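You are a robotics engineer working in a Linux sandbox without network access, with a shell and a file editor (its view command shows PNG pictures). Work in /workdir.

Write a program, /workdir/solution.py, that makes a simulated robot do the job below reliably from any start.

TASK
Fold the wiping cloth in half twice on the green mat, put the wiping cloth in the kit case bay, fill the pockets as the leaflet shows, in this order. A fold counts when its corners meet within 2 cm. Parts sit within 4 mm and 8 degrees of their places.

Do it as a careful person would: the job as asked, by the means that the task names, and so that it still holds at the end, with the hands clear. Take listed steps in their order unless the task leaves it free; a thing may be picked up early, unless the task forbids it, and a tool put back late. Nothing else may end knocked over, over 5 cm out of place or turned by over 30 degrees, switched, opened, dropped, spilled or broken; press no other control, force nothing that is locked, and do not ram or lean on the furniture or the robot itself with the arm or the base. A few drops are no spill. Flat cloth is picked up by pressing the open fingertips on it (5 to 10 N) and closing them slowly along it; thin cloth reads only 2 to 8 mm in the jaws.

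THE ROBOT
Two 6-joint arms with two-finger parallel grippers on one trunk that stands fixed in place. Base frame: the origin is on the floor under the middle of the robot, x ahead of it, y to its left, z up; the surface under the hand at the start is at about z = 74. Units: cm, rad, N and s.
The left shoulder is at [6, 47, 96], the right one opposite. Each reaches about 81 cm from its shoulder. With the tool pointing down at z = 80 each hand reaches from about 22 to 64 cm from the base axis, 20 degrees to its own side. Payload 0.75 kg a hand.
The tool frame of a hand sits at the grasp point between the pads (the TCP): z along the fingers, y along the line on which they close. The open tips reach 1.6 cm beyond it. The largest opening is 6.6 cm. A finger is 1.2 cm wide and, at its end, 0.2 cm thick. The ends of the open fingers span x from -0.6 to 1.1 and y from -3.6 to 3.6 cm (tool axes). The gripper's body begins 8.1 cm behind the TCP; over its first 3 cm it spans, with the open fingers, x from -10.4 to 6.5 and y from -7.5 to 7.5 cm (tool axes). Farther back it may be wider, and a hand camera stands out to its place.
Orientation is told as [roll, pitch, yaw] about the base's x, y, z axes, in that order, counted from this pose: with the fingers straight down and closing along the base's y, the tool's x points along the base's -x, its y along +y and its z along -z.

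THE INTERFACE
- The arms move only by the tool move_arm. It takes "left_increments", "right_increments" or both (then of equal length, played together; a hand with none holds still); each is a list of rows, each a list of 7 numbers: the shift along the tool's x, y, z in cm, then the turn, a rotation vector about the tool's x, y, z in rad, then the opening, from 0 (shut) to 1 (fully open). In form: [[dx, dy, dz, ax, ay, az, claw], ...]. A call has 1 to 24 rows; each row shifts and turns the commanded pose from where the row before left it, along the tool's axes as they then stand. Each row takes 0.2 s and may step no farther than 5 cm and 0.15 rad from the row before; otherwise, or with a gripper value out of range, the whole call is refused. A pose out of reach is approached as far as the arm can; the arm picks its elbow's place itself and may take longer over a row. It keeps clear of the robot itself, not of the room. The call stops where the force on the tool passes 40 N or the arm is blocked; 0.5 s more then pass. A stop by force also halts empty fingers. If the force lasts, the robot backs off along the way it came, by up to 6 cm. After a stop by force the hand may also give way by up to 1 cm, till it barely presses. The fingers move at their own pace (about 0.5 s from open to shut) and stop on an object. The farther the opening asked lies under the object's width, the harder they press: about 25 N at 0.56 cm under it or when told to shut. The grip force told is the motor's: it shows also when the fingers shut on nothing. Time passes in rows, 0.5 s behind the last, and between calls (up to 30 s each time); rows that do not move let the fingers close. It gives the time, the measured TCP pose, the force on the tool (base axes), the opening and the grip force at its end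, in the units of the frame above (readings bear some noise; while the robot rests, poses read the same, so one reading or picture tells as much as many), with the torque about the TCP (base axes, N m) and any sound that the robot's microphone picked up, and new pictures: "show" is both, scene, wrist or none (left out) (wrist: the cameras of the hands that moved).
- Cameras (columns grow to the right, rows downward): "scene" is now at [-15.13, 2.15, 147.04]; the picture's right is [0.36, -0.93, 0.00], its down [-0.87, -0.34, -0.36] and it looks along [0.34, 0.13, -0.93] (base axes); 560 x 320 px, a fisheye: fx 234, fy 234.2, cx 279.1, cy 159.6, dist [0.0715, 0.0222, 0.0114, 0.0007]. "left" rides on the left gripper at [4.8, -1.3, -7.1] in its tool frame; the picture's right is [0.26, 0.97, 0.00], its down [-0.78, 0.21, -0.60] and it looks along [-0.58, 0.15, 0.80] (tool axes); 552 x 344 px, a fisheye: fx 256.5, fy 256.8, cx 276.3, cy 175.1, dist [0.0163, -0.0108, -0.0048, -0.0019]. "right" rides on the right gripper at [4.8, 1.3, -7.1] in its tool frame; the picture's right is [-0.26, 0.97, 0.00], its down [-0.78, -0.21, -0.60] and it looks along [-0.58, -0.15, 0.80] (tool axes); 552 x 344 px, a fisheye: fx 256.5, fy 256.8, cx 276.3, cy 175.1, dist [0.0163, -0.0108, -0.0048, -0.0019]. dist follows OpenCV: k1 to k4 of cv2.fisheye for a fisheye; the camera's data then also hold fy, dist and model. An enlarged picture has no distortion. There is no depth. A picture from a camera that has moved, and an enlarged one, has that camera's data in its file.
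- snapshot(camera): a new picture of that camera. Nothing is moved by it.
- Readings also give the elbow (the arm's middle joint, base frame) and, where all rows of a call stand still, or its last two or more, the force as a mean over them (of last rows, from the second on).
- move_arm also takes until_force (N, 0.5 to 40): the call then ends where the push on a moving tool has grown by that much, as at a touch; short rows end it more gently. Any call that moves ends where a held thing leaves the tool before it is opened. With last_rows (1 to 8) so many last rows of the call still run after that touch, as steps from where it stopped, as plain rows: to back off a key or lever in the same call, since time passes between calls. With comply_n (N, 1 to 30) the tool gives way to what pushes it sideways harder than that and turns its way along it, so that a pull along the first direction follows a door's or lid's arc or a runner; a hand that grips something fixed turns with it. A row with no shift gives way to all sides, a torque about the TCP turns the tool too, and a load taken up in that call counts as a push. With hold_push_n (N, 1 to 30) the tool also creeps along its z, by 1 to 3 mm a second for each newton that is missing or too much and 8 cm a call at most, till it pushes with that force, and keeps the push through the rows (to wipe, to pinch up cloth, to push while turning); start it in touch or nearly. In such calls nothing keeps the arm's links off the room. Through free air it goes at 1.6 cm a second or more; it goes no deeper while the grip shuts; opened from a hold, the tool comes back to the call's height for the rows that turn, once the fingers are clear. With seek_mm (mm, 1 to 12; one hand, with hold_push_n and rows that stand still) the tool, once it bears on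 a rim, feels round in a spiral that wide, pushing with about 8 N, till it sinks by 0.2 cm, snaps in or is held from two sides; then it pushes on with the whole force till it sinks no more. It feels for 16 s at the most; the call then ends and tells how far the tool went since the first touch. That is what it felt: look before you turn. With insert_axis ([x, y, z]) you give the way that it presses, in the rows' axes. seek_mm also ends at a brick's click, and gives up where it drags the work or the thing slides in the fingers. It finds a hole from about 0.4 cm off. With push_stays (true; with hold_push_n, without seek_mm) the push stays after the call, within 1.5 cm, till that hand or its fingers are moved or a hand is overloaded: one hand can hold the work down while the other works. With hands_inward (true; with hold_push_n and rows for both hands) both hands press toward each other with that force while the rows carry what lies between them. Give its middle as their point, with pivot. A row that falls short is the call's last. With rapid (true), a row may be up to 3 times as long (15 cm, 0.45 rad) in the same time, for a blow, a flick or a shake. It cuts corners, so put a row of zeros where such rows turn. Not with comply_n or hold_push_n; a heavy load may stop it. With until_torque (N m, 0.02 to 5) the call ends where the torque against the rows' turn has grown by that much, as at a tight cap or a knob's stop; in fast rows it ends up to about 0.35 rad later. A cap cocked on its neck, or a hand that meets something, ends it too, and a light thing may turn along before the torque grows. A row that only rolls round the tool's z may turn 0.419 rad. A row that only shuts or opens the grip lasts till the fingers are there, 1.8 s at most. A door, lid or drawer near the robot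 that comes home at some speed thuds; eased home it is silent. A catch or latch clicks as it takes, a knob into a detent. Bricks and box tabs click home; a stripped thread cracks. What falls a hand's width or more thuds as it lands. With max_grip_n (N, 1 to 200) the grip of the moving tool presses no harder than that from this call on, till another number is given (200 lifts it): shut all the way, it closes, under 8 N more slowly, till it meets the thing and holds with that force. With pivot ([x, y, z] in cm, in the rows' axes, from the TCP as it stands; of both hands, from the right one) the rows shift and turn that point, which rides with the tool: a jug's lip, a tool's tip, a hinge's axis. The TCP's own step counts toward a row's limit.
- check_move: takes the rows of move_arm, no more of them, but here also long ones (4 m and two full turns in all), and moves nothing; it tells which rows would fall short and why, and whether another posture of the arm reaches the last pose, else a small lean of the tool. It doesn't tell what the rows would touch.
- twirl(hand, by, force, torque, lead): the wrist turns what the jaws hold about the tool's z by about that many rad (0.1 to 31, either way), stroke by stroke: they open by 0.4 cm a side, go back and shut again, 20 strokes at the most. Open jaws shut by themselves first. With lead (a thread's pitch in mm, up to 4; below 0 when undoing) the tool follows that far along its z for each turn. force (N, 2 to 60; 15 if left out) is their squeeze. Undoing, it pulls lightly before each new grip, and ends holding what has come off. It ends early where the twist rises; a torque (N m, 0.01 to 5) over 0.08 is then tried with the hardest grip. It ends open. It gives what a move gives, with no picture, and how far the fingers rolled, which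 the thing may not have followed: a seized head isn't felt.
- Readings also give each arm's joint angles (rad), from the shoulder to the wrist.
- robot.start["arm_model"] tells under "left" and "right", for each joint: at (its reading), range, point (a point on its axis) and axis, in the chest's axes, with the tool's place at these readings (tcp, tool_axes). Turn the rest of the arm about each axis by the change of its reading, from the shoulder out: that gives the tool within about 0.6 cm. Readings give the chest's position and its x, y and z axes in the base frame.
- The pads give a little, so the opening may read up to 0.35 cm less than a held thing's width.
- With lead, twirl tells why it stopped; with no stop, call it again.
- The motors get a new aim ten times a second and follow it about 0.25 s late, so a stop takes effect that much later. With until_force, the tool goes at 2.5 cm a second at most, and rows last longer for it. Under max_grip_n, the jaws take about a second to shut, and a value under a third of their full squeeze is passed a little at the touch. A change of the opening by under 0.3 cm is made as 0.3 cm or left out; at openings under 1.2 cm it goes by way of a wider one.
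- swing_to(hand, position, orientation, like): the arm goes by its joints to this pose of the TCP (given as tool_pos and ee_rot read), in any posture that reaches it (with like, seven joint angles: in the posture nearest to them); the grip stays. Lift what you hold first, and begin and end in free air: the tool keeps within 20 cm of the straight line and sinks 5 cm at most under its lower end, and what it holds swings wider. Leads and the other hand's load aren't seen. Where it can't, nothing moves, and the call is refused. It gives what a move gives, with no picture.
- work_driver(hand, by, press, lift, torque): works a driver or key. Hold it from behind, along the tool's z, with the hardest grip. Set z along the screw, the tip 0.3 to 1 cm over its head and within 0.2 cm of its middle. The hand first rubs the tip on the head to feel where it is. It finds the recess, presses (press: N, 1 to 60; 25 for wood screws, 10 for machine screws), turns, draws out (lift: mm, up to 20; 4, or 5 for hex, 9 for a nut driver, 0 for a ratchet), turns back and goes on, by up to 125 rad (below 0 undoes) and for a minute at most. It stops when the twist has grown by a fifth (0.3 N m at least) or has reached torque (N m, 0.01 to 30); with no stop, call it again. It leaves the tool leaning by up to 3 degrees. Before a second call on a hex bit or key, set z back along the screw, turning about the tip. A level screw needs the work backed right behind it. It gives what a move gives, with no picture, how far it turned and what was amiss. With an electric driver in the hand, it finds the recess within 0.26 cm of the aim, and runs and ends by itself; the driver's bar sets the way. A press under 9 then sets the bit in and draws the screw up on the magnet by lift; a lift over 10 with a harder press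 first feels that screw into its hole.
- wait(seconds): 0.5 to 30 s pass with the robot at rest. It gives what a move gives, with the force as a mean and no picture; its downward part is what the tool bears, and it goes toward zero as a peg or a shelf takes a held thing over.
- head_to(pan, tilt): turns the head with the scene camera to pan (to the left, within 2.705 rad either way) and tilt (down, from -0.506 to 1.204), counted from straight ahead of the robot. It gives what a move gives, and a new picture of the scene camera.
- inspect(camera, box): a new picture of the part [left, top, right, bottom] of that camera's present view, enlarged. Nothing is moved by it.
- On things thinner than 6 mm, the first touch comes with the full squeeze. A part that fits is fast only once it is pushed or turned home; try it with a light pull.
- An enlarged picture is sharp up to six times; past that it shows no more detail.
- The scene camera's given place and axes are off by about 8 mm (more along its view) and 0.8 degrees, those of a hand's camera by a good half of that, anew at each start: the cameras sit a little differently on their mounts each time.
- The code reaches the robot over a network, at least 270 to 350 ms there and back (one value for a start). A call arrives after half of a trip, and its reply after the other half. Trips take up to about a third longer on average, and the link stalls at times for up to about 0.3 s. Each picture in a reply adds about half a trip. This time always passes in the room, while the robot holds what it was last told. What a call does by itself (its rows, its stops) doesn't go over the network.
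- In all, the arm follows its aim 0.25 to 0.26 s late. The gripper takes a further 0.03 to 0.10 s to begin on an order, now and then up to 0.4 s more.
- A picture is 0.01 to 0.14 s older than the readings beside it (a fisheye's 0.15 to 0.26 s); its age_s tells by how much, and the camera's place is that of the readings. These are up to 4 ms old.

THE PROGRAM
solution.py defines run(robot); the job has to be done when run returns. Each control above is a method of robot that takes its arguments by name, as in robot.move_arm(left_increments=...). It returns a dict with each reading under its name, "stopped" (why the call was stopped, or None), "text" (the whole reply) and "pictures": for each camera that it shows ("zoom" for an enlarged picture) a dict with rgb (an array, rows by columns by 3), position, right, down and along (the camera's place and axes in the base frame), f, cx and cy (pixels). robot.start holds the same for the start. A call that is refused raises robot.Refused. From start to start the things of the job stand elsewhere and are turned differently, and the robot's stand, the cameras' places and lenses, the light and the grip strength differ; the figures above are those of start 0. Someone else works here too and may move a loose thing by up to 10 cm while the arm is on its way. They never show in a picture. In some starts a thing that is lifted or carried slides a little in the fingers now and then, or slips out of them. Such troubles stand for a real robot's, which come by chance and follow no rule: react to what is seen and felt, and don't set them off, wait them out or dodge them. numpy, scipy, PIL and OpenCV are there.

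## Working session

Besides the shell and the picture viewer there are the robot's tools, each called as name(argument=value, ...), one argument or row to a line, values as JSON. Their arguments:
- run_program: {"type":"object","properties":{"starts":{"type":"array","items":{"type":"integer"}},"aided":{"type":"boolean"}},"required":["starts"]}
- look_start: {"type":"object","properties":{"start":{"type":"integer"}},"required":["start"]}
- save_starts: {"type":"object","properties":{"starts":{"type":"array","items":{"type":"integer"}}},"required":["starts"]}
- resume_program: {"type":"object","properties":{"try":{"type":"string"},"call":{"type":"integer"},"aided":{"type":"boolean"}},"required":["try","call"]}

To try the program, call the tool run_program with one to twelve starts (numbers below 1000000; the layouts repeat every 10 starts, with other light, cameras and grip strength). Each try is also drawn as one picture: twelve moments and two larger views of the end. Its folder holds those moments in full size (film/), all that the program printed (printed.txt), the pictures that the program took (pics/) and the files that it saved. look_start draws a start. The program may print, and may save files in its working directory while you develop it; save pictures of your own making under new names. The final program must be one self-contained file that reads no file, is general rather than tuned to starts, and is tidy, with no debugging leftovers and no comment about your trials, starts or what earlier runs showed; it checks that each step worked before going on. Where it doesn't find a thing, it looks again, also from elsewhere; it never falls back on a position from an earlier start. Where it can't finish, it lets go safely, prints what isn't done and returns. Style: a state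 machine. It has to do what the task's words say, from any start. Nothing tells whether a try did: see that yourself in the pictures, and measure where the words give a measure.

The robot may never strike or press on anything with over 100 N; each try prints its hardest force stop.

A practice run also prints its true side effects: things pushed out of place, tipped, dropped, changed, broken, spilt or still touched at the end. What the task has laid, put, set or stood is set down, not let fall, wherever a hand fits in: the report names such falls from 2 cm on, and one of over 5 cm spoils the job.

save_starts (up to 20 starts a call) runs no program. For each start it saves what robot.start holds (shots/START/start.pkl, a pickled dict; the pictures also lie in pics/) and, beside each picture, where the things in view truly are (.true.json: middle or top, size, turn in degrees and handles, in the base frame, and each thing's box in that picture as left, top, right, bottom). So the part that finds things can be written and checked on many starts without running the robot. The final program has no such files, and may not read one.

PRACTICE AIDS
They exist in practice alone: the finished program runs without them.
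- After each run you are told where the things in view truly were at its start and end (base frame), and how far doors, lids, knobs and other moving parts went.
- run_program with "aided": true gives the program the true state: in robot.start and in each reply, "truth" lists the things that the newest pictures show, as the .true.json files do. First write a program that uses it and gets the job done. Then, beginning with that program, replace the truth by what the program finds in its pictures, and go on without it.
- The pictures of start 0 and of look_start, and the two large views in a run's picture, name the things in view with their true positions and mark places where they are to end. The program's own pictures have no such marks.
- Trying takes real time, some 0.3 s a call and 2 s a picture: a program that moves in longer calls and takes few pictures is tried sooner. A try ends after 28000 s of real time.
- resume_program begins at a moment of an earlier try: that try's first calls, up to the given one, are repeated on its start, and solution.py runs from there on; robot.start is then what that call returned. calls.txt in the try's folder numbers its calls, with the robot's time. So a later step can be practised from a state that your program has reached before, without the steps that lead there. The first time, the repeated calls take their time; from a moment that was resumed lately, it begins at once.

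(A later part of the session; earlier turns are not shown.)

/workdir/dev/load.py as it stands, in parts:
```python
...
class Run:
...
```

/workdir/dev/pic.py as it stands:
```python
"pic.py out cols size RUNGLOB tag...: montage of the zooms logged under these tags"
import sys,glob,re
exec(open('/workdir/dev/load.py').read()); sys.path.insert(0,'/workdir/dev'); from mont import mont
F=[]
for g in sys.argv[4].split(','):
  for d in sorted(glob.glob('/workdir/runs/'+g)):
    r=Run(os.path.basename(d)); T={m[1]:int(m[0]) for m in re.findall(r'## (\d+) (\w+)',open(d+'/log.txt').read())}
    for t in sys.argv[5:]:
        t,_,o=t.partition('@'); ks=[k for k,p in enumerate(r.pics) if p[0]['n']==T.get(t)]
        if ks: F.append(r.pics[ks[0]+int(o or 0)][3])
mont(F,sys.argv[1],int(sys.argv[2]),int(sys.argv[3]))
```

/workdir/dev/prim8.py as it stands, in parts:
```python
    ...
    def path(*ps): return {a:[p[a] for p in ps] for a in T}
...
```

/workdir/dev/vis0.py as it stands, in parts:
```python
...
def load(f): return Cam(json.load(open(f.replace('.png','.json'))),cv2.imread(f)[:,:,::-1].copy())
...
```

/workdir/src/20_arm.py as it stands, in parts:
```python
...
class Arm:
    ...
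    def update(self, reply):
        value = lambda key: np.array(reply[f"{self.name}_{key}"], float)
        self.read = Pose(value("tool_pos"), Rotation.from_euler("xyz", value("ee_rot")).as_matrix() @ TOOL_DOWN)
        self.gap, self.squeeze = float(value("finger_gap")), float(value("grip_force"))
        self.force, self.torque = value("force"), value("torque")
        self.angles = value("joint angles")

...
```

```bash
cd /workdir; for d in $(ls -d runs/046_* | sort -t t -k3 -n); do echo $d $(grep VAR $d/log.txt | sed 's/.*pin2.: \(.\).*/pin\1/'); grep -E "^FLAP|^late|MISS2" $d/log.txt | cut -c1-150 | tail -n 5; done
```

```text
runs/046_start4 pin0
FLAP shut [ 2.98 -1.34 -1.5 ] [ 3.22 -0.97 -3.45] 0.21 0.0
FLAP lift2 [ 3.12 -1.35 -1.38] [ 3.17 -0.73 -3.49] 0.21 0.29
late [0.12 0.66]
FLAP laid2 [ 2.41 -0.16 -1.13] [ 1.98  0.55 -2.98] 0.23 0.27
MISS2 [[-0.1, -0.1, 0.1], [0.2, 1.3, 0.8], [0.2, -0.6, 0.4], [-0.5, -0.6, 0.1]] pairs [0.6 1.9 1.6 0.8] diag [0.7 2.1] max 2.1 off [0.5 0.7 0.5] seen 
runs/046_start15 pin1
FLAP shut [ 2.93 -0.51 -2.69] [ 3.64 -0.31 -3.3 ] 0.22 0.0
FLAP lift2 [ 2.94 -0.54 -2.51] [ 3.55  0.09 -3.17] 0.22 0.28
late [0.2 0.1]
FLAP laid2 [ 2.08 -0.23 -2.14] [ 2.14  0.05 -3.09] 0.22 0.28
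MISS2 [[0.2, 0.2, 0.1], [-0.0, 0.3, 0.6], [0.6, -0.2, 0.3], [-0.7, -0.4, 0.1]] pairs [1.1 0.8 0.5 1.3] diag [0.6 1.1] max 1.3 off [0.6 0.1 0.3] seen [
runs/046_start23 pin0
FLAP shut [ 1.11 -0.86 -2.94] [ 1.82 -0.71 -3.25] 0.24 0.0
FLAP lift2 [ 0.97 -0.77 -2.89] [ 1.68 -0.54 -3.26] 0.24 0.4
late [-0.53  0.82]
FLAP laid2 [ 1.99  0.19 -2.52] [ 2.03  0.55 -2.63] 0.24 0.4
MISS2 [[0.9, -0.2, 0.1], [0.0, 0.5, 0.6], [-0.9, -0.0, 0.8], [0.0, -0.2, 0.3]] pairs [0.9 1.  1.2 1. ] diag [1.9 0.8] max 1.9 off [-0.9  0.4  0.5] see
runs/046_start36 pin1
FLAP shut [ 2.56 -0.72 -2.44] [ 3.24 -0.34 -3.32] 0.22 0.0
FLAP lift2 [ 2.54 -0.7  -2.  ] [ 3.13  0.26 -3.26] 0.22 0.42
late [0.09 0.51]
FLAP laid2 [ 2.4  -0.23 -1.73] [ 2.3   0.   -2.96] 0.22 0.31
MISS2 [[-0.4, -0.1, 0.1], [0.5, 0.8, 0.6], [1.2, -0.5, 0.2], [-1.4, -0.3, 0.2]] pairs [1.  1.5 1.4 2.6] diag [1.7 2.2] max 2.6 off [1.8 0.4 0.2] seen 
runs/046_start47 pin0
FLAP shut [ 2.12 -0.39 -2.61] [ 3.13 -0.31 -2.87] 0.23 0.0
FLAP lift2 [ 2.08 -0.38 -2.55] [ 2.98 -0.14 -2.93] 0.23 0.35
late [-0.12  0.32]
FLAP laid2 [ 2.24 -0.03 -2.43] [ 2.5   0.18 -2.95] 0.26 0.38
MISS2 [[-0.5, 0.2, 0.1], [0.8, 0.4, 0.3], [1.3, -0.7, 0.1], [-1.6, 0.2, 0.3]] pairs [1.1 1.2 1.3 3. ] diag [2.  2.4] max 3.0 off [ 2.1 -0.4  0. ] seen
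runs/046_start58 pin1
FLAP shut [ 3.71 -0.6  -2.81] [ 4.11 -0.11 -3.35] 0.24 0.0
FLAP lift2 [ 3.73 -0.82 -2.64] [ 4.13  0.05 -3.32] 0.24 0.37
late [0.02 0.78]
FLAP laid2 [ 2.82 -0.34 -2.7 ] [ 2.62  0.06 -3.38] 0.24 0.4
MISS2 [[0.5, 1.4, 0.1], [0.6, -0.9, 0.1], [-1.0, -1.9, 0.4], [-0.2, 1.3, 0.2]] pairs [0.8 1.9 2.3 3.3] diag [3.6 2.4] max 3.6 off [-0.3 -2.8  0.1] see
runs/046_start69 pin0
FLAP shut [ 3.31 -0.73 -2.43] [ 4.22 -0.61 -2.97] 0.25 0.0
FLAP lift2 [ 3.3  -0.69 -2.28] [ 4.2  0.1 -2.9] 0.25 0.32
late [0.45 0.87]
FLAP laid2 [ 1.83 -0.05 -2.08] [ 2.    0.05 -2.94] 0.25 0.32
MISS2 [[0.2, -0.1, 0.1], [-0.0, 0.4, 0.6], [0.6, -0.1, 0.4], [-0.6, -0.2, 0.2]] pairs [0.8 0.8 0.7 1.2] diag [0.5 0.9] max 1.2 off [0.5 0.3 0.3] seen 
runs/046_start70 pin1
FLAP shut [ 3.19 -0.5  -1.81] [ 4.39 -0.05 -2.21] 0.22 0.0
FLAP lift2 [ 3.18 -0.36 -1.8 ] [ 4.38 -0.04 -2.22] 0.22 0.31
late [-0.16  0.08]
FLAP laid2 [ 3.17 -0.79 -1.42] [ 3.72  0.75 -1.95] 0.25 0.31
MISS2 [[0.9, -0.2, 0.1], [-0.1, 1.0, 1.6], [-0.4, -0.7, 0.3], [-0.5, -0.1, 0.3]] pairs [1.3 2.2 2.1 0.6] diag [1.3 1.7] max 2.2 off [-0.4  0.3  0.8] s
runs/046_start81 pin0
FLAP shut [ 2.58 -0.66 -2.35] [ 3.59 -0.35 -2.77] 0.23 0.0
FLAP lift2 [ 2.63 -0.59 -2.13] [ 3.63  0.08 -2.56] 0.23 0.42
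late [0.18 0.88]
FLAP laid2 [ 2.68 -0.26 -2.06] [ 3.16 -0.1  -2.78] 0.23 0.42
MISS2 [[-0.3, -0.0, 0.1], [0.4, 0.2, 0.5], [1.1, 0.1, 0.2], [-1.4, -0.2, 0.3]] pairs [1.1 0.8 0.9 2.5] diag [1.4 1.9] max 2.5 off [1.6 0.3 0.2] seen [
runs/046_start92 pin1
FLAP shut [ 2.69 -0.43 -2.03] [ 3.59 -0.27 -2.35] 0.25 0.0
FLAP lift2 [ 2.72 -0.38 -1.73] [ 3.62  0.33 -2.28] 0.25 0.48
late [-0.06  0.65]
FLAP laid2 [ 2.9  -0.45 -1.82] [ 3.    0.01 -2.64] 0.26 0.43
MISS2 [[-0.2, -0.5, 0.1], [0.3, 1.0, 0.5], [0.9, 0.4, 0.2], [-1.1, -0.8, 0.3]] pairs [1.  0.9 1.6 2.3] diag [1.4 2.3] max 2.3 off [1.2 1.4 0.2] seen [
runs/046_start101 pin0
FLAP shut [ 2.86 -0.75 -2.26] [ 3.46 -0.69 -2.9 ] 0.26 0.0
FLAP lift2 [ 2.88 -0.67 -2.08] [ 3.38  0.42 -2.8 ] 0.26 0.38
late [-0.33  0.35]
FLAP laid2 [ 2.51 -1.06 -1.94] [ 2.54 -0.64 -3.04] 0.26 0.38
MISS2 [[0.1, 0.0, 0.1], [0.1, 0.2, 0.7], [0.6, -0.4, 0.6], [-0.7, 0.1, 0.2]] pairs [0.8 0.8 0.6 1.4] diag [0.8 0.9] max 1.4 off [ 0.6 -0.2  0.5] seen 
runs/046_start110 pin1
MISS2 [[16.5, 0.3, 0.1], [-15.6, -0.1, 0.1], [-16.5, -0.4, 0.1], [15.5, 0.1, 0.3]] pairs [ 1.   0.9 32.1 32. ] diag [33.  31.1] max 33.0 off [-32.   -
MISS2 [[16.1, 0.0, 0.1], [-15.2, 0.2, 0.1], [-15.9, -0.2, 0.2], [15.2, -0.0, 0.3]] pairs [ 0.9  0.8 31.3 31.1] diag [32.  30.4] max 32.0 off [-31.2   
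MISS2 [[16.0, -0.6, 0.1], [-15.2, 0.8, 0.1], [-15.9, 0.4, 0.2], [15.1, -0.7, 0.3]] pairs [ 0.9  0.8 31.2 31. ] diag [31.9 30.3] max 31.9 off [-31.1   
MISS2 [[15.9, -0.9, 0.1], [-14.9, 1.1, 0.1], [-15.7, 0.8, 0.2], [14.9, -0.9, 0.3]] pairs [ 1.   0.9 30.9 30.6] diag [31.6 29.9] max 31.6 off [-30.7   
MISS2 [[16.2, 0.5, 0.1], [-15.3, -0.1, 0.1], [-16.1, -0.5, 0.2], [15.2, 0.2, 0.3]] pairs [ 1.   0.9 31.5 31.3] diag [32.3 30.5] max 32.3 off [-31.4  -
```

```bash
cd /workdir; grep -h -E "MOUTH|TROUBLE" runs/046_start{23,70,92,110,4,15}/log.txt | tr '\n' ' '; echo; grep -E "^## .* mouth" runs/046_start110/log.txt | cut -c1-130; python3 dev/pic.py view/a.png 4 380 '046_start110,046_start4,046_start15,046_start36' mouth0 mouth1 mouth2
```

```text
MOUTH [3. 5. 1.] MOUTH [3.6 5.3 1. ] MOUTH [4.2 5.6 1. ] TROUBLE fold_second the cloth's lower layer does not lift MOUTH [3.  3.1 2.1] TROUBLE stow_cloth the right hand does not hold all four layers MOUTH [2.9 5.6 0.5] MOUTH [3.4 4.9 0.5] MOUTH [4.1 5.2 0.6] TROUBLE fold_second the cloth's lower layer does not lift MOUTH [2.9 3.4 1.9] MOUTH [2.7 2.1 0.4] MOUTH [3.2 2.5 0.4] MOUTH [3.9 2.6 0.5] TROUBLE fold_second the cloth's lower layer does not lift MOUTH [2.8 2.4 1.5] TROUBLE stow_cloth the right hand does not hold all four layers MOUTH [3.2 0.3 0.2] MOUTH [3.8 0.3 0.2] MOUTH [4.3 0.3 0.2] TROUBLE fold_second the cloth's lower layer does not lift MOUTH [2.9 2.7 1. ] MOUTH [3.4 2.5 0.8] MOUTH [4.1 2.6 0.9] TROUBLE fold_second the cloth's lower layer does not lift MOUTH [2.7 2.4 0.9] MOUTH [3.2 2.1 0.9] MOUTH [3.9 2.1 0.9] TROUBLE fold_second the cloth's lower layer does not lift MOUTH [3.  2.4 1. ] MOUTH [3.6 2.5 1. ] MOUTH [4.3 2.6 1.1] TROUBLE fold_second the cloth's lower layer does not lift MOUTH [3.  2.1 2.1] MOUTH [2.8 2.9 1.3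] TROUBLE check_bay the cloth does not lie in the bay TROUBLE stow_cloth the left hand cannot reach [ 46. -39.  74.] TROUBLE stow_cloth the left hand cannot reach [ 46. -39.  74.] TROUBLE stow_cloth the left hand cannot reach [ 46. -39.  74.] 
## 70 mouth0 [[61.0, 4.9, 74.1], [30.3, 5.0, 74.1], [29.3, 4.8, 74.3], [60.0, 4.8, 74.3]] 0.51 75.6 pairs [ 1.   1.  30.7 30.7] di
## 72 mouth1 [[61.6, 5.1, 74.1], [30.9, 4.9, 74.1], [29.9, 4.8, 74.3], [60.6, 4.9, 74.3]] 0.51 75.6 pairs [ 1.   1.  30.7 30.7] di
## 74 mouth2 [[62.2, 5.2, 74.1], [31.4, 4.9, 74.1], [30.5, 4.7, 74.3], [61.2, 5.1, 74.3]] 0.51 75.6 pairs [ 1.   0.9 30.8 30.7] di
## 104 mouth0 [[60.6, 5.4, 74.1], [31.0, 4.9, 74.1], [30.2, 4.6, 74.2], [59.6, 5.2, 74.3]] 0.49 76.0 pairs [ 1.   0.9 29.6 29.4] d
## 106 mouth1 [[60.6, 5.4, 74.1], [31.7, 4.8, 74.1], [30.9, 4.5, 74.3], [59.6, 5.2, 74.3]] 0.49 76.2 pairs [ 1.   0.9 28.9 28.7] d
## 108 mouth2 [[60.6, 5.4, 74.1], [32.4, 4.8, 74.1], [31.6, 4.5, 74.2], [59.6, 5.2, 74.3]] 0.48 77.2 pairs [ 1.   0.9 28.2 28. ] d
## 127 mouth0 [[60.6, 5.3, 74.1], [31.9, 5.6, 74.1], [31.1, 5.2, 74.2], [59.7, 5.2, 74.3]] 0.48 77.2 pairs [ 0.9  0.9 28.7 28.6] d
## 129 mouth1 [[60.6, 5.3, 74.1], [32.4, 5.7, 74.1], [31.6, 5.3, 74.2], [59.7, 5.2, 74.3]] 0.47 77.3 pairs [ 0.9  0.9 28.2 28.1] d
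## 131 mouth2 [[61.0, 5.3, 74.1], [33.0, 5.6, 74.1], [32.2, 5.3, 74.2], [60.1, 5.1, 74.3]] 0.47 77.4 pairs [ 0.9  0.9 28.  27.9] d
## 150 mouth0 [[61.2, 5.1, 74.1], [33.4, 6.1, 74.1], [32.7, 5.7, 74.2], [60.3, 5.0, 74.3]] 0.48 77.5 pairs [ 0.9  0.8 27.8 27.6] d
## 152 mouth1 [[61.4, 5.1, 74.1], [34.1, 6.0, 74.1], [33.4, 5.7, 74.1], [60.5, 5.0, 74.3]] 0.48 77.6 pairs [ 0.9  0.8 27.3 27.1] d
## 154 mouth2 [[62.0, 5.1, 74.1], [34.8, 6.0, 74.1], [34.1, 5.6, 74.1], [61.0, 5.0, 74.3]] 0.48 77.6 pairs [ 1.   0.8 27.2 26.9] d
```

View /workdir/view/a.png

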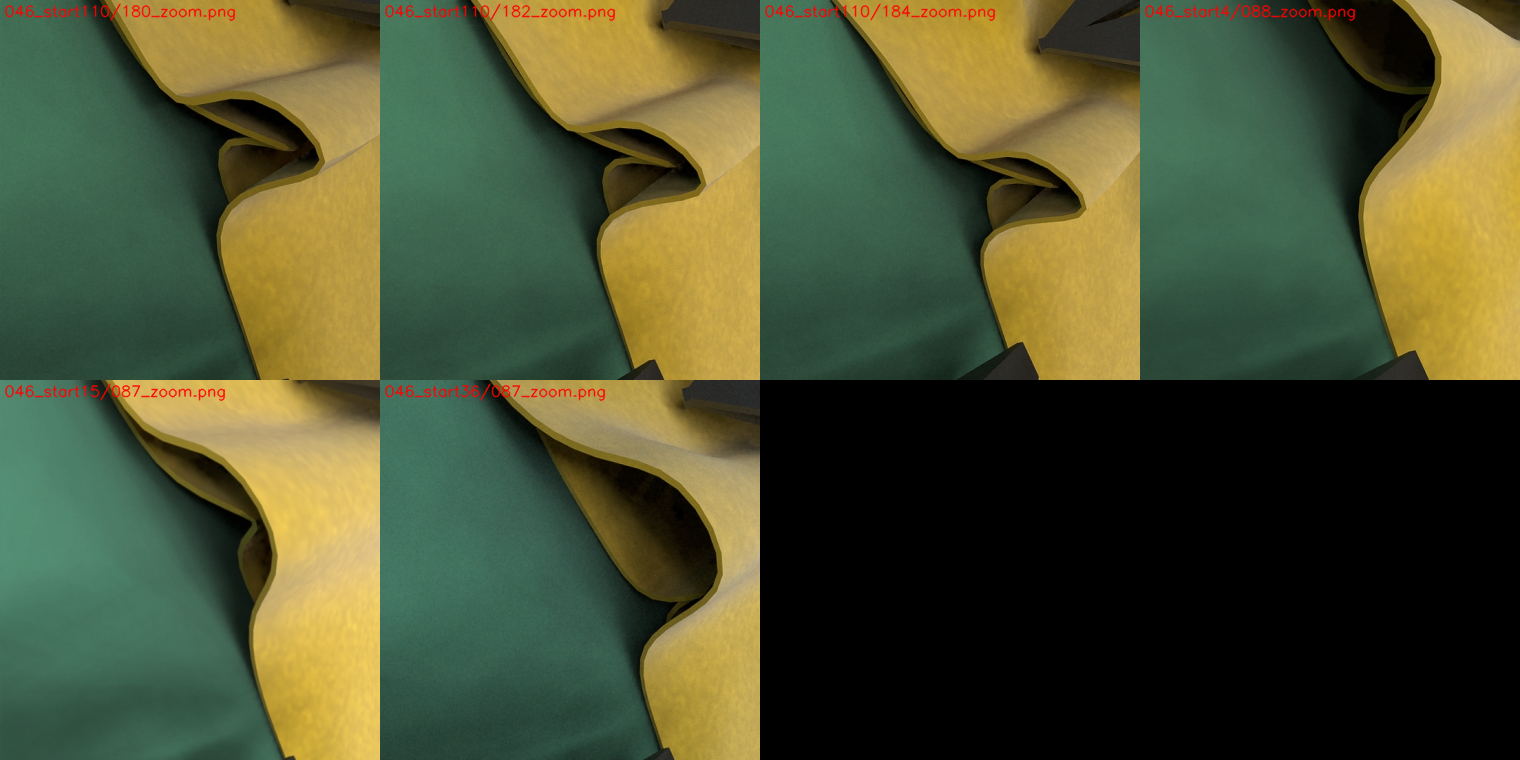

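```bash
cd /workdir; cat > dev/tr2.py <<'E'
exec(open('/workdir/dev/load.py').read())
import ast
for d in sorted(glob.glob('/workdir/runs/'+sys.argv[1]),key=lambda d:int(d.split('start')[1])):
    L=open(d+'/log.txt').read().split('\n'); D={}
    for l in L:
        m=re.match(r'## (\d+) (\S+) (\[\[.*?\]\]) (\S+) (\S+)',l)
        if m: D[m[2]]=(int(m[1]),np.array(ast.literal_eval(m[3])))
    if 'laid2' not in D: continue
    r=Run(os.path.basename(d)); print(os.path.basename(d))
    for t in sys.argv[2:]:
        if t not in D: continue
        n,C=D[t]; e=[e for e in r.log[:n] if 'left_tool_pos' in e['r']][-1]
        for a in r.rig.arms: a.update(e['r'])
        print('  %-6s'%t,'far',C[[0,3]].mean(0)[:2],'top',C[[1,2]].mean(0),'off',(C[[1,2]].mean(0)-C[[0,3]].mean(0))[:2],'R',r.rig.right.tip,'L',r.rig.left.tip)
E
python3 dev/tr2.py '046_*' late laid2 pin2 fold2
```

```text
046_start4
  late   far [55.6  -2.95] top [49.9 -1.9 83.2] off [-5.7   1.05] R [48.12 -0.18 81.37] L [49.13 10.35 80.73]
  laid2  far [55.5  -3.25] top [55.2  -1.35 77.5 ] off [-0.3  1.9] R [53.08  0.21 76.04] L [53.72 10.67 76.05]
  fold2  far [54.6  -7.85] top [55.1  -7.15 74.6 ] off [0.5 0.7] R [ 34.02 -33.16  95.18] L [34.87 32.63 98.56]
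046_start15
  late   far [55.7 -1. ] top [51.05  0.25 84.25] off [-4.65  1.25] R [49.47  1.98 81.77] L [49.48 12.46 80.54]
  laid2  far [55.5 -1.2] top [55.35 -0.25 78.  ] off [-0.15  0.95] R [53.3  1.5 76. ] L [53.54 11.97 75.98]
  pin2   far [55.45 -1.4 ] top [55.35 -0.25 77.95] off [-0.1   1.15] R [53.31  1.49 75.88] L [50.09  6.81 75.07]
  fold2  far [54.85 -2.  ] top [55.4  -1.85 74.45] off [0.55 0.15] R [ 34.13 -33.28  95.72] L [34.66 32.5  98.39]
046_start23
  late   far [55.3  -1.75] top [49.5  -1.4  83.45] off [-5.8   0.35] R [47.54  0.78 81.76] L [47.55 10.81 81.04]
  laid2  far [55.8  -1.65] top [54.25 -0.45 77.6 ] off [-1.55  1.2 ] R [52.17  1.51 75.97] L [52.08 11.55 75.98]
  fold2  far [54.85 -7.25] top [53.95 -6.85 74.7 ] off [-0.9  0.4] R [ 34.12 -33.04  95.73] L [35.03 33.05 98.67]
046_start36
  late   far [56.3  -2.25] top [50.6  -1.6  83.85] off [-5.7   0.65] R [48.6   0.07 81.7 ] L [49.43 10.57 80.47]
  laid2  far [55.25 -2.3 ] top [56.15 -0.85 77.9 ] off [0.9  1.45] R [53.92  0.73 76.01] L [54.45 11.04 76.24]
  pin2   far [55.65 -2.9 ] top [56.6 -1.4 77.6] off [0.95 1.5 ] R [54.31  0.32 75.73] L [50.89  6.27 75.1 ]
  fold2  far [54.4 -3.5] top [56.15 -3.15 74.4 ] off [1.75 0.35] R [ 34.31 -32.94  95.99] L [34.64 32.94 98.02]
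046_start47
  late   far [52.7  2.5] top [48.2  3.2 83.9] off [-4.5  0.7] R [46.18  5.2  81.79] L [45.88 15.89 80.89]
  laid2  far [52.7   2.55] top [52.35  3.25 78.1 ] off [-0.35  0.7 ] R [49.96  5.08 76.14] L [49.78 15.82 75.87]
  fold2  far [51.95 -2.4 ] top [54.05 -2.75 74.2 ] off [ 2.1  -0.35] R [ 34.22 -33.29  95.81] L [34.61 32.64 97.9 ]
046_start58
  late   far [54.25 -3.35] top [50.   -2.45 84.9 ] off [-4.25  0.9 ] R [47.73 -0.33 82.08] L [47.62 10.13 81.11]
  laid2  far [54.05 -3.65] top [54.15 -2.2  78.45] off [0.1  1.45] R [51.41 -0.33 76.07] L [51.38 10.07 76.04]
  pin2   far [54.05 -3.95] top [54.65 -2.9  77.8 ] off [0.6  1.05] R [51.75 -0.66 75.73] L [48.22  4.87 75.2 ]
  fold2  far [53.5  -4.35] top [53.2  -7.1  74.25] off [-0.3  -2.75] R [ 34.34 -33.19  95.97] L [34.49 32.71 97.69]
046_start69
  late   far [55.   -1.85] top [50.55 -0.85 83.85] off [-4.45  1.  ] R [48.86  1.03 81.76] L [48.82 11.64 81.01]
  laid2  far [54.75 -2.1 ] top [54.4  -0.35 77.85] off [-0.35  1.75] R [52.47  1.34 76.01] L [52.64 12.05 76.03]
  fold2  far [54.1  -6.75] top [54.6  -6.45 74.5 ] off [0.5 0.3] R [ 34.12 -33.16  95.78] L [34.53 32.99 98.35]
046_start70
  late   far [51.8   5.25] top [48.5   6.75 84.4 ] off [-3.3  1.5] R [45.55  7.58 82.05] L [45.29 18.09 80.73]
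  laid2  far [52.2  5.2] top [52.5   6.55 77.7 ] off [0.3  1.35] R [49.09  7.47 76.2 ] L [48.9  18.11 75.76]
  pin2   far [52.1  5.1] top [52.7  6.2 77.5] off [0.6 1.1] R [49.19  7.44 76.02] L [45.81 13.   75.15]
  fold2  far [51.55  4.55] top [51.15  4.85 74.95] off [-0.4  0.3] R [ 34.18 -32.95  95.86] L [34.6  33.21 97.5 ]
046_start81
  late   far [55.4 -2.3] top [51.55 -0.8  84.7 ] off [-3.85  1.5 ] R [49.1   0.73 82.07] L [48.64 11.23 80.62]
  laid2  far [55.2  -2.55] top [56.05 -0.6  77.9 ] off [0.85 1.95] R [53.18  0.82 75.85] L [52.99 11.82 75.76]
  fold2  far [54.35 -7.3 ] top [55.95 -7.   74.35] off [1.6 0.3] R [ 34.21 -33.09  95.74] L [34.62 33.25 98.48]
046_start92
  late   far [54.95 -3.  ] top [50.25 -1.2  84.55] off [-4.7  1.8] R [47.87 -0.04 81.99] L [47.89 10.77 81.01]
  laid2  far [54.75 -3.25] top [55.1  -1.15 77.8 ] off [0.35 2.1 ] R [52.2   0.04 75.83] L [51.92 11.18 75.88]
  pin2   far [54.85 -3.45] top [55.25 -1.3  77.55] off [0.4  2.15] R [52.33  0.04 75.67] L [48.97  5.19 75.12]
  fold2  far [54.25 -3.85] top [55.5  -2.5  74.35] off [1.25 1.35] R [ 34.19 -33.18  95.95] L [34.58 32.94 98.02]
046_start101
  late   far [55.8  -2.65] top [51. -1. 85.] off [-4.8   1.65] R [48.91  0.43 82.12] L [48.83 11.16 80.66]
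  laid2  far [55.6 -2.8] top [55.05 -0.85 78.4 ] off [-0.55  1.95] R [52.67  0.23 75.85] L [52.91 11.13 75.82]
  fold2  far [54.9  -7.55] top [55.55 -7.7  74.65] off [ 0.65 -0.15] R [ 34.31 -32.94  95.84] L [34.66 32.98 98.38]
```

```bash
cd /workdir; python3 dev/pic.py view/a.png 4 400 '046_start36,046_start47,046_start81,046_start69' late laid2 fold2
```

```text
(no output)
```

View /workdir/view/a.png

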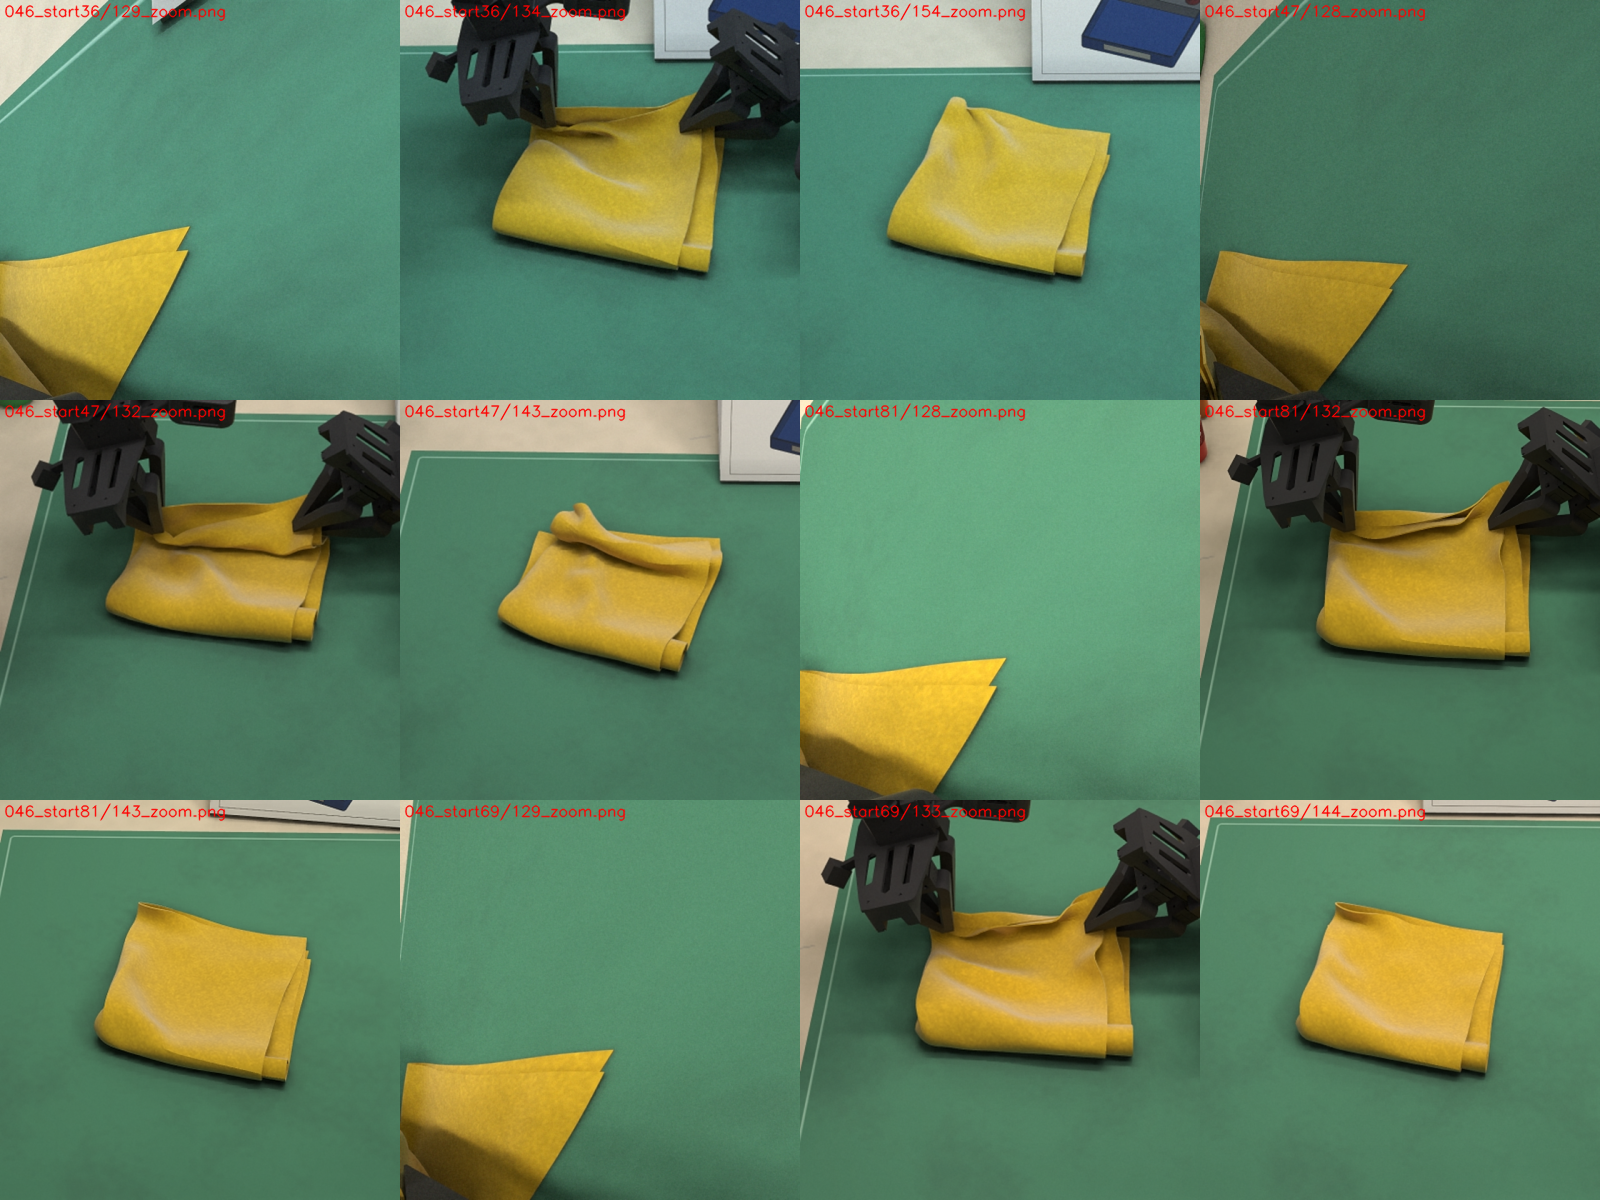

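```bash
cd /workdir; python3 dev/tr2.py '043_*' late laid2 fold2 | cut -c1-150; grep -h VAR runs/043_*/log.txt | cut -c1-150 | head -12; awk '/^def grip_corner/,/^def twist/' dev/old_cloth_043.py | grep -v '^$' | cut -c1-170
```

```text
043_start1
  late   far [55.65 -2.5 ] top [51.2  -2.1  83.95] off [-4.45  0.4 ] R [49.29  0.45 81.91] L [47.96 10.35 80.72]
  laid2  far [55.3 -2.5] top [55.3 -1.9 77.9] off [0.  0.6] R [53.13  0.55 76.  ] L [52.02 10.38 76.24]
  fold2  far [54.4  -7.55] top [55.  -8.5 74.4] off [ 0.6  -0.95] R [ 34.21 -33.11  95.71] L [34.69 33.05 98.43]
043_start12
  late   far [56.4 -2.7] top [51.45 -2.55 83.65] off [-4.95  0.15] R [49.93  0.1  81.52] L [49.71 10.48 80.81]
  laid2  far [56.45 -2.75] top [55.6  -3.   78.05] off [-0.85 -0.25] R [53.87 -0.56 75.93] L [53.66  9.81 75.87]
  fold2  far [55.8 -7.2] top [55.15 -8.6  74.45] off [-0.65 -1.4 ] R [ 34.11 -33.21  95.96] L [34.51 32.91 98.42]
043_start23
  late   far [57.1 -1.6] top [51.15 -0.95 83.35] off [-5.95  0.65] R [49.83  1.15 81.87] L [48.17 10.96 80.98]
  laid2  far [56.85 -1.95] top [55.35 -0.75 77.45] off [-1.5  1.2] R [53.97  1.18 75.92] L [52.85 11.26 75.95]
  fold2  far [56.1  -7.05] top [55.45 -6.8  74.55] off [-0.65  0.25] R [ 34.45 -32.99  96.07] L [34.78 32.6  98.55]
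043_start30
  late   far [53.85  4.2 ] top [48.75  4.7  84.2 ] off [-5.1  0.5] R [46.86  6.75 82.07] L [46.81 17.54 80.46]
  laid2  far [53.8   3.85] top [53.4   4.85 78.45] off [-0.4  1. ] R [51.26  6.93 76.67] L [51.37 17.88 76.39]
  fold2  far [53.   0.1] top [53.2  -0.05 74.5 ] off [ 0.2  -0.15] R [ 34.1  -33.27  95.69] L [34.6  32.68 97.93]
043_start45
  late   far [55.15 -2.5 ] top [43.4   6.8  78.65] off [-11.75   9.3 ] R [49.95  0.62 81.71] L [49.09 11.06 80.55]
  laid2  far [55.1  -2.85] top [47.15  7.1  75.8 ] off [-7.95  9.95] R [53.86  0.51 75.82] L [53.35 10.85 76.08]
  fold2  far [53.9  -7.55] top [48.3   3.4  74.45] off [-5.6  10.95] R [ 34.17 -32.89  96.11] L [34.61 32.94 98.65]
043_start56
  late   far [56.5  -2.85] top [52.15 -2.   83.8 ] off [-4.35  0.85] R [50.15 -0.53 81.99] L [50.13  9.99 80.65]
  laid2  far [56.4  -3.15] top [56.25 -2.55 77.3 ] off [-0.15  0.6 ] R [54.01 -1.04 75.82] L [54.09  9.34 76.03]
  fold2  far [55.55 -8.3 ] top [55.45 -8.85 74.7 ] off [-0.1  -0.55] R [ 34.2  -33.19  96.05] L [34.56 32.82 98.43]
043_start67
  late   far [54.1  1. ] top [48.25  3.05 84.05] off [-5.85  2.05] R [46.36  3.74 82.14] L [45.68 14.14 80.97]
  laid2  far [54.2   1.05] top [53.7   2.75 77.15] off [-0.5  1.7] R [51.27  3.49 75.79] L [50.56 14.35 75.86]
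  fold2  far [53.4  -3.95] top [53.2  -4.35 75.3 ] off [-0.2 -0.4] R [ 34.19 -33.16  95.79] L [34.71 33.   97.74]
043_start89
  late   far [53.65 -2.5 ] top [48.95 -1.05 84.4 ] off [-4.7   1.45] R [47.38  0.6  81.5 ] L [47.04 10.89 80.47]
  laid2  far [54.05 -2.55] top [53.65 -1.   78.3 ] off [-0.4   1.55] R [51.42  0.66 75.95] L [51.15 10.88 75.93]
  fold2  far [53.4 -7.8] top [53.65 -8.5  74.45] off [ 0.25 -0.7 ] R [ 34.19 -33.28  95.63] L [34.53 32.85 98.13]
043_start92
  late   far [55.3  -3.15] top [49.85 -1.05 83.2 ] off [-5.45  2.1 ] R [48.26 -0.4  81.73] L [48.47 10.37 80.64]
  laid2  far [55.05 -3.55] top [54.2  -1.2  77.05] off [-0.85  2.35] R [52.26 -0.43 75.97] L [52.74 10.25 75.92]
  fold2  far [54.7 -8. ] top [54.4 -7.5 75.3] off [-0.3  0.5] R [ 34.11 -33.12  96.03] L [34.85 33.09 98.41]
043_start104
  late   far [53.55 -1.85] top [48.55 -1.45 83.55] off [-5.   0.4] R [47.    1.24 81.41] L [46.87 10.96 80.97]
  laid2  far [53.55 -2.15] top [53.5  -1.   77.85] off [-0.05  1.15] R [51.63  1.38 75.9 ] L [51.32 10.92 75.95]
  fold2  far [53.4 -7.7] top [53.55 -7.7  74.5 ] off [ 0.15 -0.  ] R [ 34.29 -33.14  96.06] L [34.7  33.   98.26]
043_start113
  late   far [56.   -1.15] top [51.05 -1.   84.2 ] off [-4.95  0.15] R [48.6   1.67 82.05] L [48.59 11.67 80.67]
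  laid2  far [55.8 -1.2] top [55.35 -0.5  77.95] off [-0.45  0.7 ] R [52.72  1.99 75.92] L [52.7  12.05 75.99]
  fold2  far [54.9  -6.25] top [54.95 -6.7  74.5 ] off [ 0.05 -0.45] R [ 34.11 -33.39  95.69] L [34.72 33.07 98.34]
VAR {'push': [1.3, 0.6], 'inset': 3.5, 'flap': 3.7, 'hem': 3.2}
VAR {'push': [1.3, 0.6, 0.6], 'inset': 4.5, 'flap': 4.2, 'hem': 3.2}
VAR {'push': [1.3, 0.6, 0.6, 0.6], 'inset': 4.5, 'flap': 4.2, 'hem': 2.4}
VAR {'push': [1.3, 0.6, 0.6], 'inset': 3.5, 'flap': 3.7, 'hem': 2.4}
VAR {'push': [1.3, 0.6, 0.6, 0.6], 'inset': 3.5, 'flap': 3.7, 'hem': 3.2}
VAR {'push': [1.3, 0.6], 'inset': 4.5, 'flap': 3.7, 'hem': 2.4}
VAR {'push': [1.3, 0.6, 0.6], 'inset': 4.5, 'flap': 3.7, 'hem': 3.2}
VAR {'push': [1.3, 0.6, 0.6, 0.6], 'inset': 4.5, 'flap': 3.7, 'hem': 2.4}
VAR {'push': [1.3, 0.6], 'inset': 3.5, 'flap': 4.2, 'hem': 3.2}
VAR {'push': [1.3, 0.6, 0.6], 'inset': 3.5, 'flap': 4.2, 'hem': 2.4}
VAR {'push': [1.3, 0.6, 0.6, 0.6], 'inset': 3.5, 'flap': 4.2, 'hem': 3.2}
VAR {'push': [1.3, 0.6], 'inset': 4.5, 'flap': 4.2, 'hem': 2.4}
def grip_corner(rig, corner, along, inward, opening=4.4):
    """Arches both layers of the open edge, slips a finger of the right hand under them and runs it to the corner."""
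    left, right = rig.arms
    pose = lambda point, height=0.2, gap=opening: flat_hand(at(point, TABLE + height), inward, 0.0, gap)
    hold_down(rig, corner + along * 2 + inward * OPT['inset'], along)
    mouth = corner + along * 7.5
    rig.move({right: [tipped(at(mouth - inward * 10, 90), tilt(inward, 0.75) @ TOOL_DOWN), pose(mouth - inward * 3 + along * 4.8, 8)]}, opening=opening)
    rig.move({right: [pose(mouth - inward * 1.8 + along * 4.8, 2.2)]}, 2.0, still=1)
    for k, way in enumerate(OPT['push']):
        push_pin(rig, along * way)
        mouth, depth = find_mouth(rig, corner + along * ((left.tip - corner) @ along + 3.3), along)
        C = tell(rig, 'mouth%d' % k); note('MOUTH', np.round([(left.tip - corner) @ along - 2, (mouth - left.tip) @ along, depth], 1))
    for height, step in ((1.3, 1.2), (0.8, 0.5), (0.3, 0.4)):
        rig.move({right: [raised(pose(mouth - inward * 1.8), height)]}, step, still=1)
    down = dict(hold_push_n=3, **downward([right]))
    rig.grip([right], [opening] * 5, **down)
    look(rig, 'arch', mouth, 20); rig.snapshot(right); note('aimed', (right.tip - mouth) @ along)
    inside = mouth + inward * OPT['under']
    rig.follow({right: [(pose(point), opening) for point in [*np.linspace(mouth - inward * 1.8, inside, 10), inside]]}, **down)
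    look(rig, 'under', mouth, 20)
    rig.play({right: [(UP * 0.6, STILL, opening)] * 3, left: [(-along * 0.3, STILL, 0.0)] * 3})
    lift_pin(rig)
    hold_down(rig, mouth + along * 5 + inward * 3, along)
    goal = corner + along * OPT['flap'] + inward * OPT['under']
    rig.move({right: [pose(goal + along, 1.2)]}, step=0.6, still=1)
    rig.move({right: [pose(goal, 1.2)]}, step=0.4, still=2)
    rig.follow({right: [(pose(goal, 1.2 + 0.6 * (1 - gap / opening), gap), gap) for gap in closing_gaps(opening)]})
    held = (right.tip - corner) @ along, (right.tip - corner) @ inward
    C = look(rig, 'shut', goal, 20); rig.snapshot(right)
    note('FLAP shut', *((C[[1, 2]] - right.tip) @ right.pose.R), right.gap, 'reckoned', np.round(held, 2))
    lift_pin(rig)
    park(rig, [left])
    rig.move({right: [Pose(right.pose.p + UP * 4 + along + inward * 0.7, right.pose.R)]}, step=1, still=2)
    C = look(rig, 'check', goal, 16); rig.snapshot(right)
    note('FLAP check', *((C[[1, 2]] - right.tip) @ right.pose.R), right.gap)
    rig.move({right: [Pose(right.pose.p - UP * 2.5 - along - inward * 0.7, right.pose.R)]}, step=1, still=1)
    return held[0] - 1.35, held[1] - 1.1
def fold_by_turning(rig, cloth, farthest):
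    """Turns the strip's near half over like a page. Its open side is on the right."""
    left, right = rig.arms
    ahead = cloth.axis(AHEAD)
    aside = left_of(ahead)
    corner = cloth.corner(-ahead - aside)
    width, length = (cloth.corner(aside - ahead) - corner) @ aside, (cloth.corner(ahead - aside) - corner) @ ahead
    flap, depth = grip_corner(rig, corner, ahead, aside)
    seen = Cloth(rig, cloth.centre, 40); C = tell(rig, 'held')
    edge = seen.edge(seen.corner(aside - ahead) - aside * OPT['spine'] + ahead * 2, -ahead)
    R = across(left, [at(edge, TABLE)], ahead, 0.3)
    pinch(rig, {left: edge_pinch_plan(edge, ahead, R, 4.8, 0.15, 0.1)}, 7, True)
    rig.move({left: [raised(left.pose, 5)], right: [raised(right.pose, 4)]}, step=1.5, still=1)
    state(rig, 'LIFT'); C = look(rig, 'lift2', corner + aside * 8, 26); note('FLAP lift', *((C[[1, 2]] - right.tip) @ right.pose.R))
    if min(arm.gap for arm in rig.arms) < 0.1:
        return False
    ends = {left: (OPT['hem'], width - OPT['spine']), right: (flap, depth)}
    target, radius = corner + ahead * (farthest - corner[0]), length / 2 - 3
    def go(*stations, **options):
        paths = {arm: [] for arm in rig.arms}
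        for back, height, roll in stations:
            tips = {arm: at(target - ahead * (along + back) + aside * inset, TABLE + height) for arm, (along, inset) in ends.items()}
            paths[left].append(left.reaching(at(tips[left], TABLE + max(height, 1.8)), R))
            paths[right].append(flat_hand(tips[right], aside, -roll, 0.0, 1.15))
        rig.move(paths, **options)
    go((length - 2 * max(flap, 3) - 6.5, 10, 0.8), (radius + 3, radius - 0.6, 1.3), step=1.5, still=2)
    pass
    ends[left] = (OPT['hem'], ends[right][1] + (left.tip - right.tip) @ aside - OPT['slack'])
    seen = Cloth(rig, target + ahead * 3 + aside * 6, 14, width=22, yaw=heading(ahead)); C = tell(rig, 'aim')
    found = seen.corner(ahead - aside) - ahead * 0.4
    note('target', found - C[[0, 3]].mean(0), 'moved', (found - target)[:2])
    target = found
    go((radius - 1, radius - 1, 1.7), (radius - 4, radius - 3, 2.1), (4, 6.2, 2.7), step=1.5, still=2)
    seen = Cloth(rig, target, 8, yaw=heading(ahead), arm=right); C = tell(rig, 'late')
    target = seen.corner(ahead - aside) - ahead * 0.4; note('late', target - C[[0, 3]].mean(0))
    go((1.2, 3.9, 2.95), step=1.0, still=1)
    go((0.3, 2.6, 2.98), step=0.7, still=1)
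    go((0, 1.8, 2.98), step=0.5, still=1)
    middle = target - ahead * 8 + aside * 8
    C = look(rig, 'laid2', middle, 28); rig.snapshot(right); note('tip', right.tip - target, np.round(ends[right], 2), 'FLAP', *((C[[1, 2]] - right.tip) @ right.pose.R))
    let_go(rig, {left: STILL}, (1.5, 2.8, 2.8))
    rig.move({left: [Pose(left.pose.p + ahead * 0.7 + UP * 4, left.pose.R), Pose(left.pose.p + ahead * 1.5 + aside * 3 + UP * 10, left.pose.R)]}, step=1.2)
    low = right.tip
    rig.follow({right: [(flat_hand(low, aside, -2.98, gap, 1.15), gap) for gap in (0.0, 1.5, 2.2, 3.0, 3.0)]})
    held = right.pose
    rig.move({right: [Pose(held.p - aside * 4.5 + UP * 1.0, held.R), Pose(held.p - aside * 7 + UP * 9, held.R @ rz(-0.4))]}, step=1.0)
    rig.move({right: [right.upright([42, -25, 96], -1.5)]})
    withdraw(rig, rig.arms)
    return True
def twist(rig, centre, goal, angle):
```

```bash
cd /workdir; python3 dev/pic.py view/a.png 5 330 '046_start47,046_start81,046_start92,046_start58' shut held lift2 laid2 fold2; python3 dev/pic.py view/b.png 3 552 '043_start1,043_start12,043_start23,043_start30,043_start56,043_start67,043_start89,043_start92,043_start104' laid2@1
```

```text
(no output)
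```

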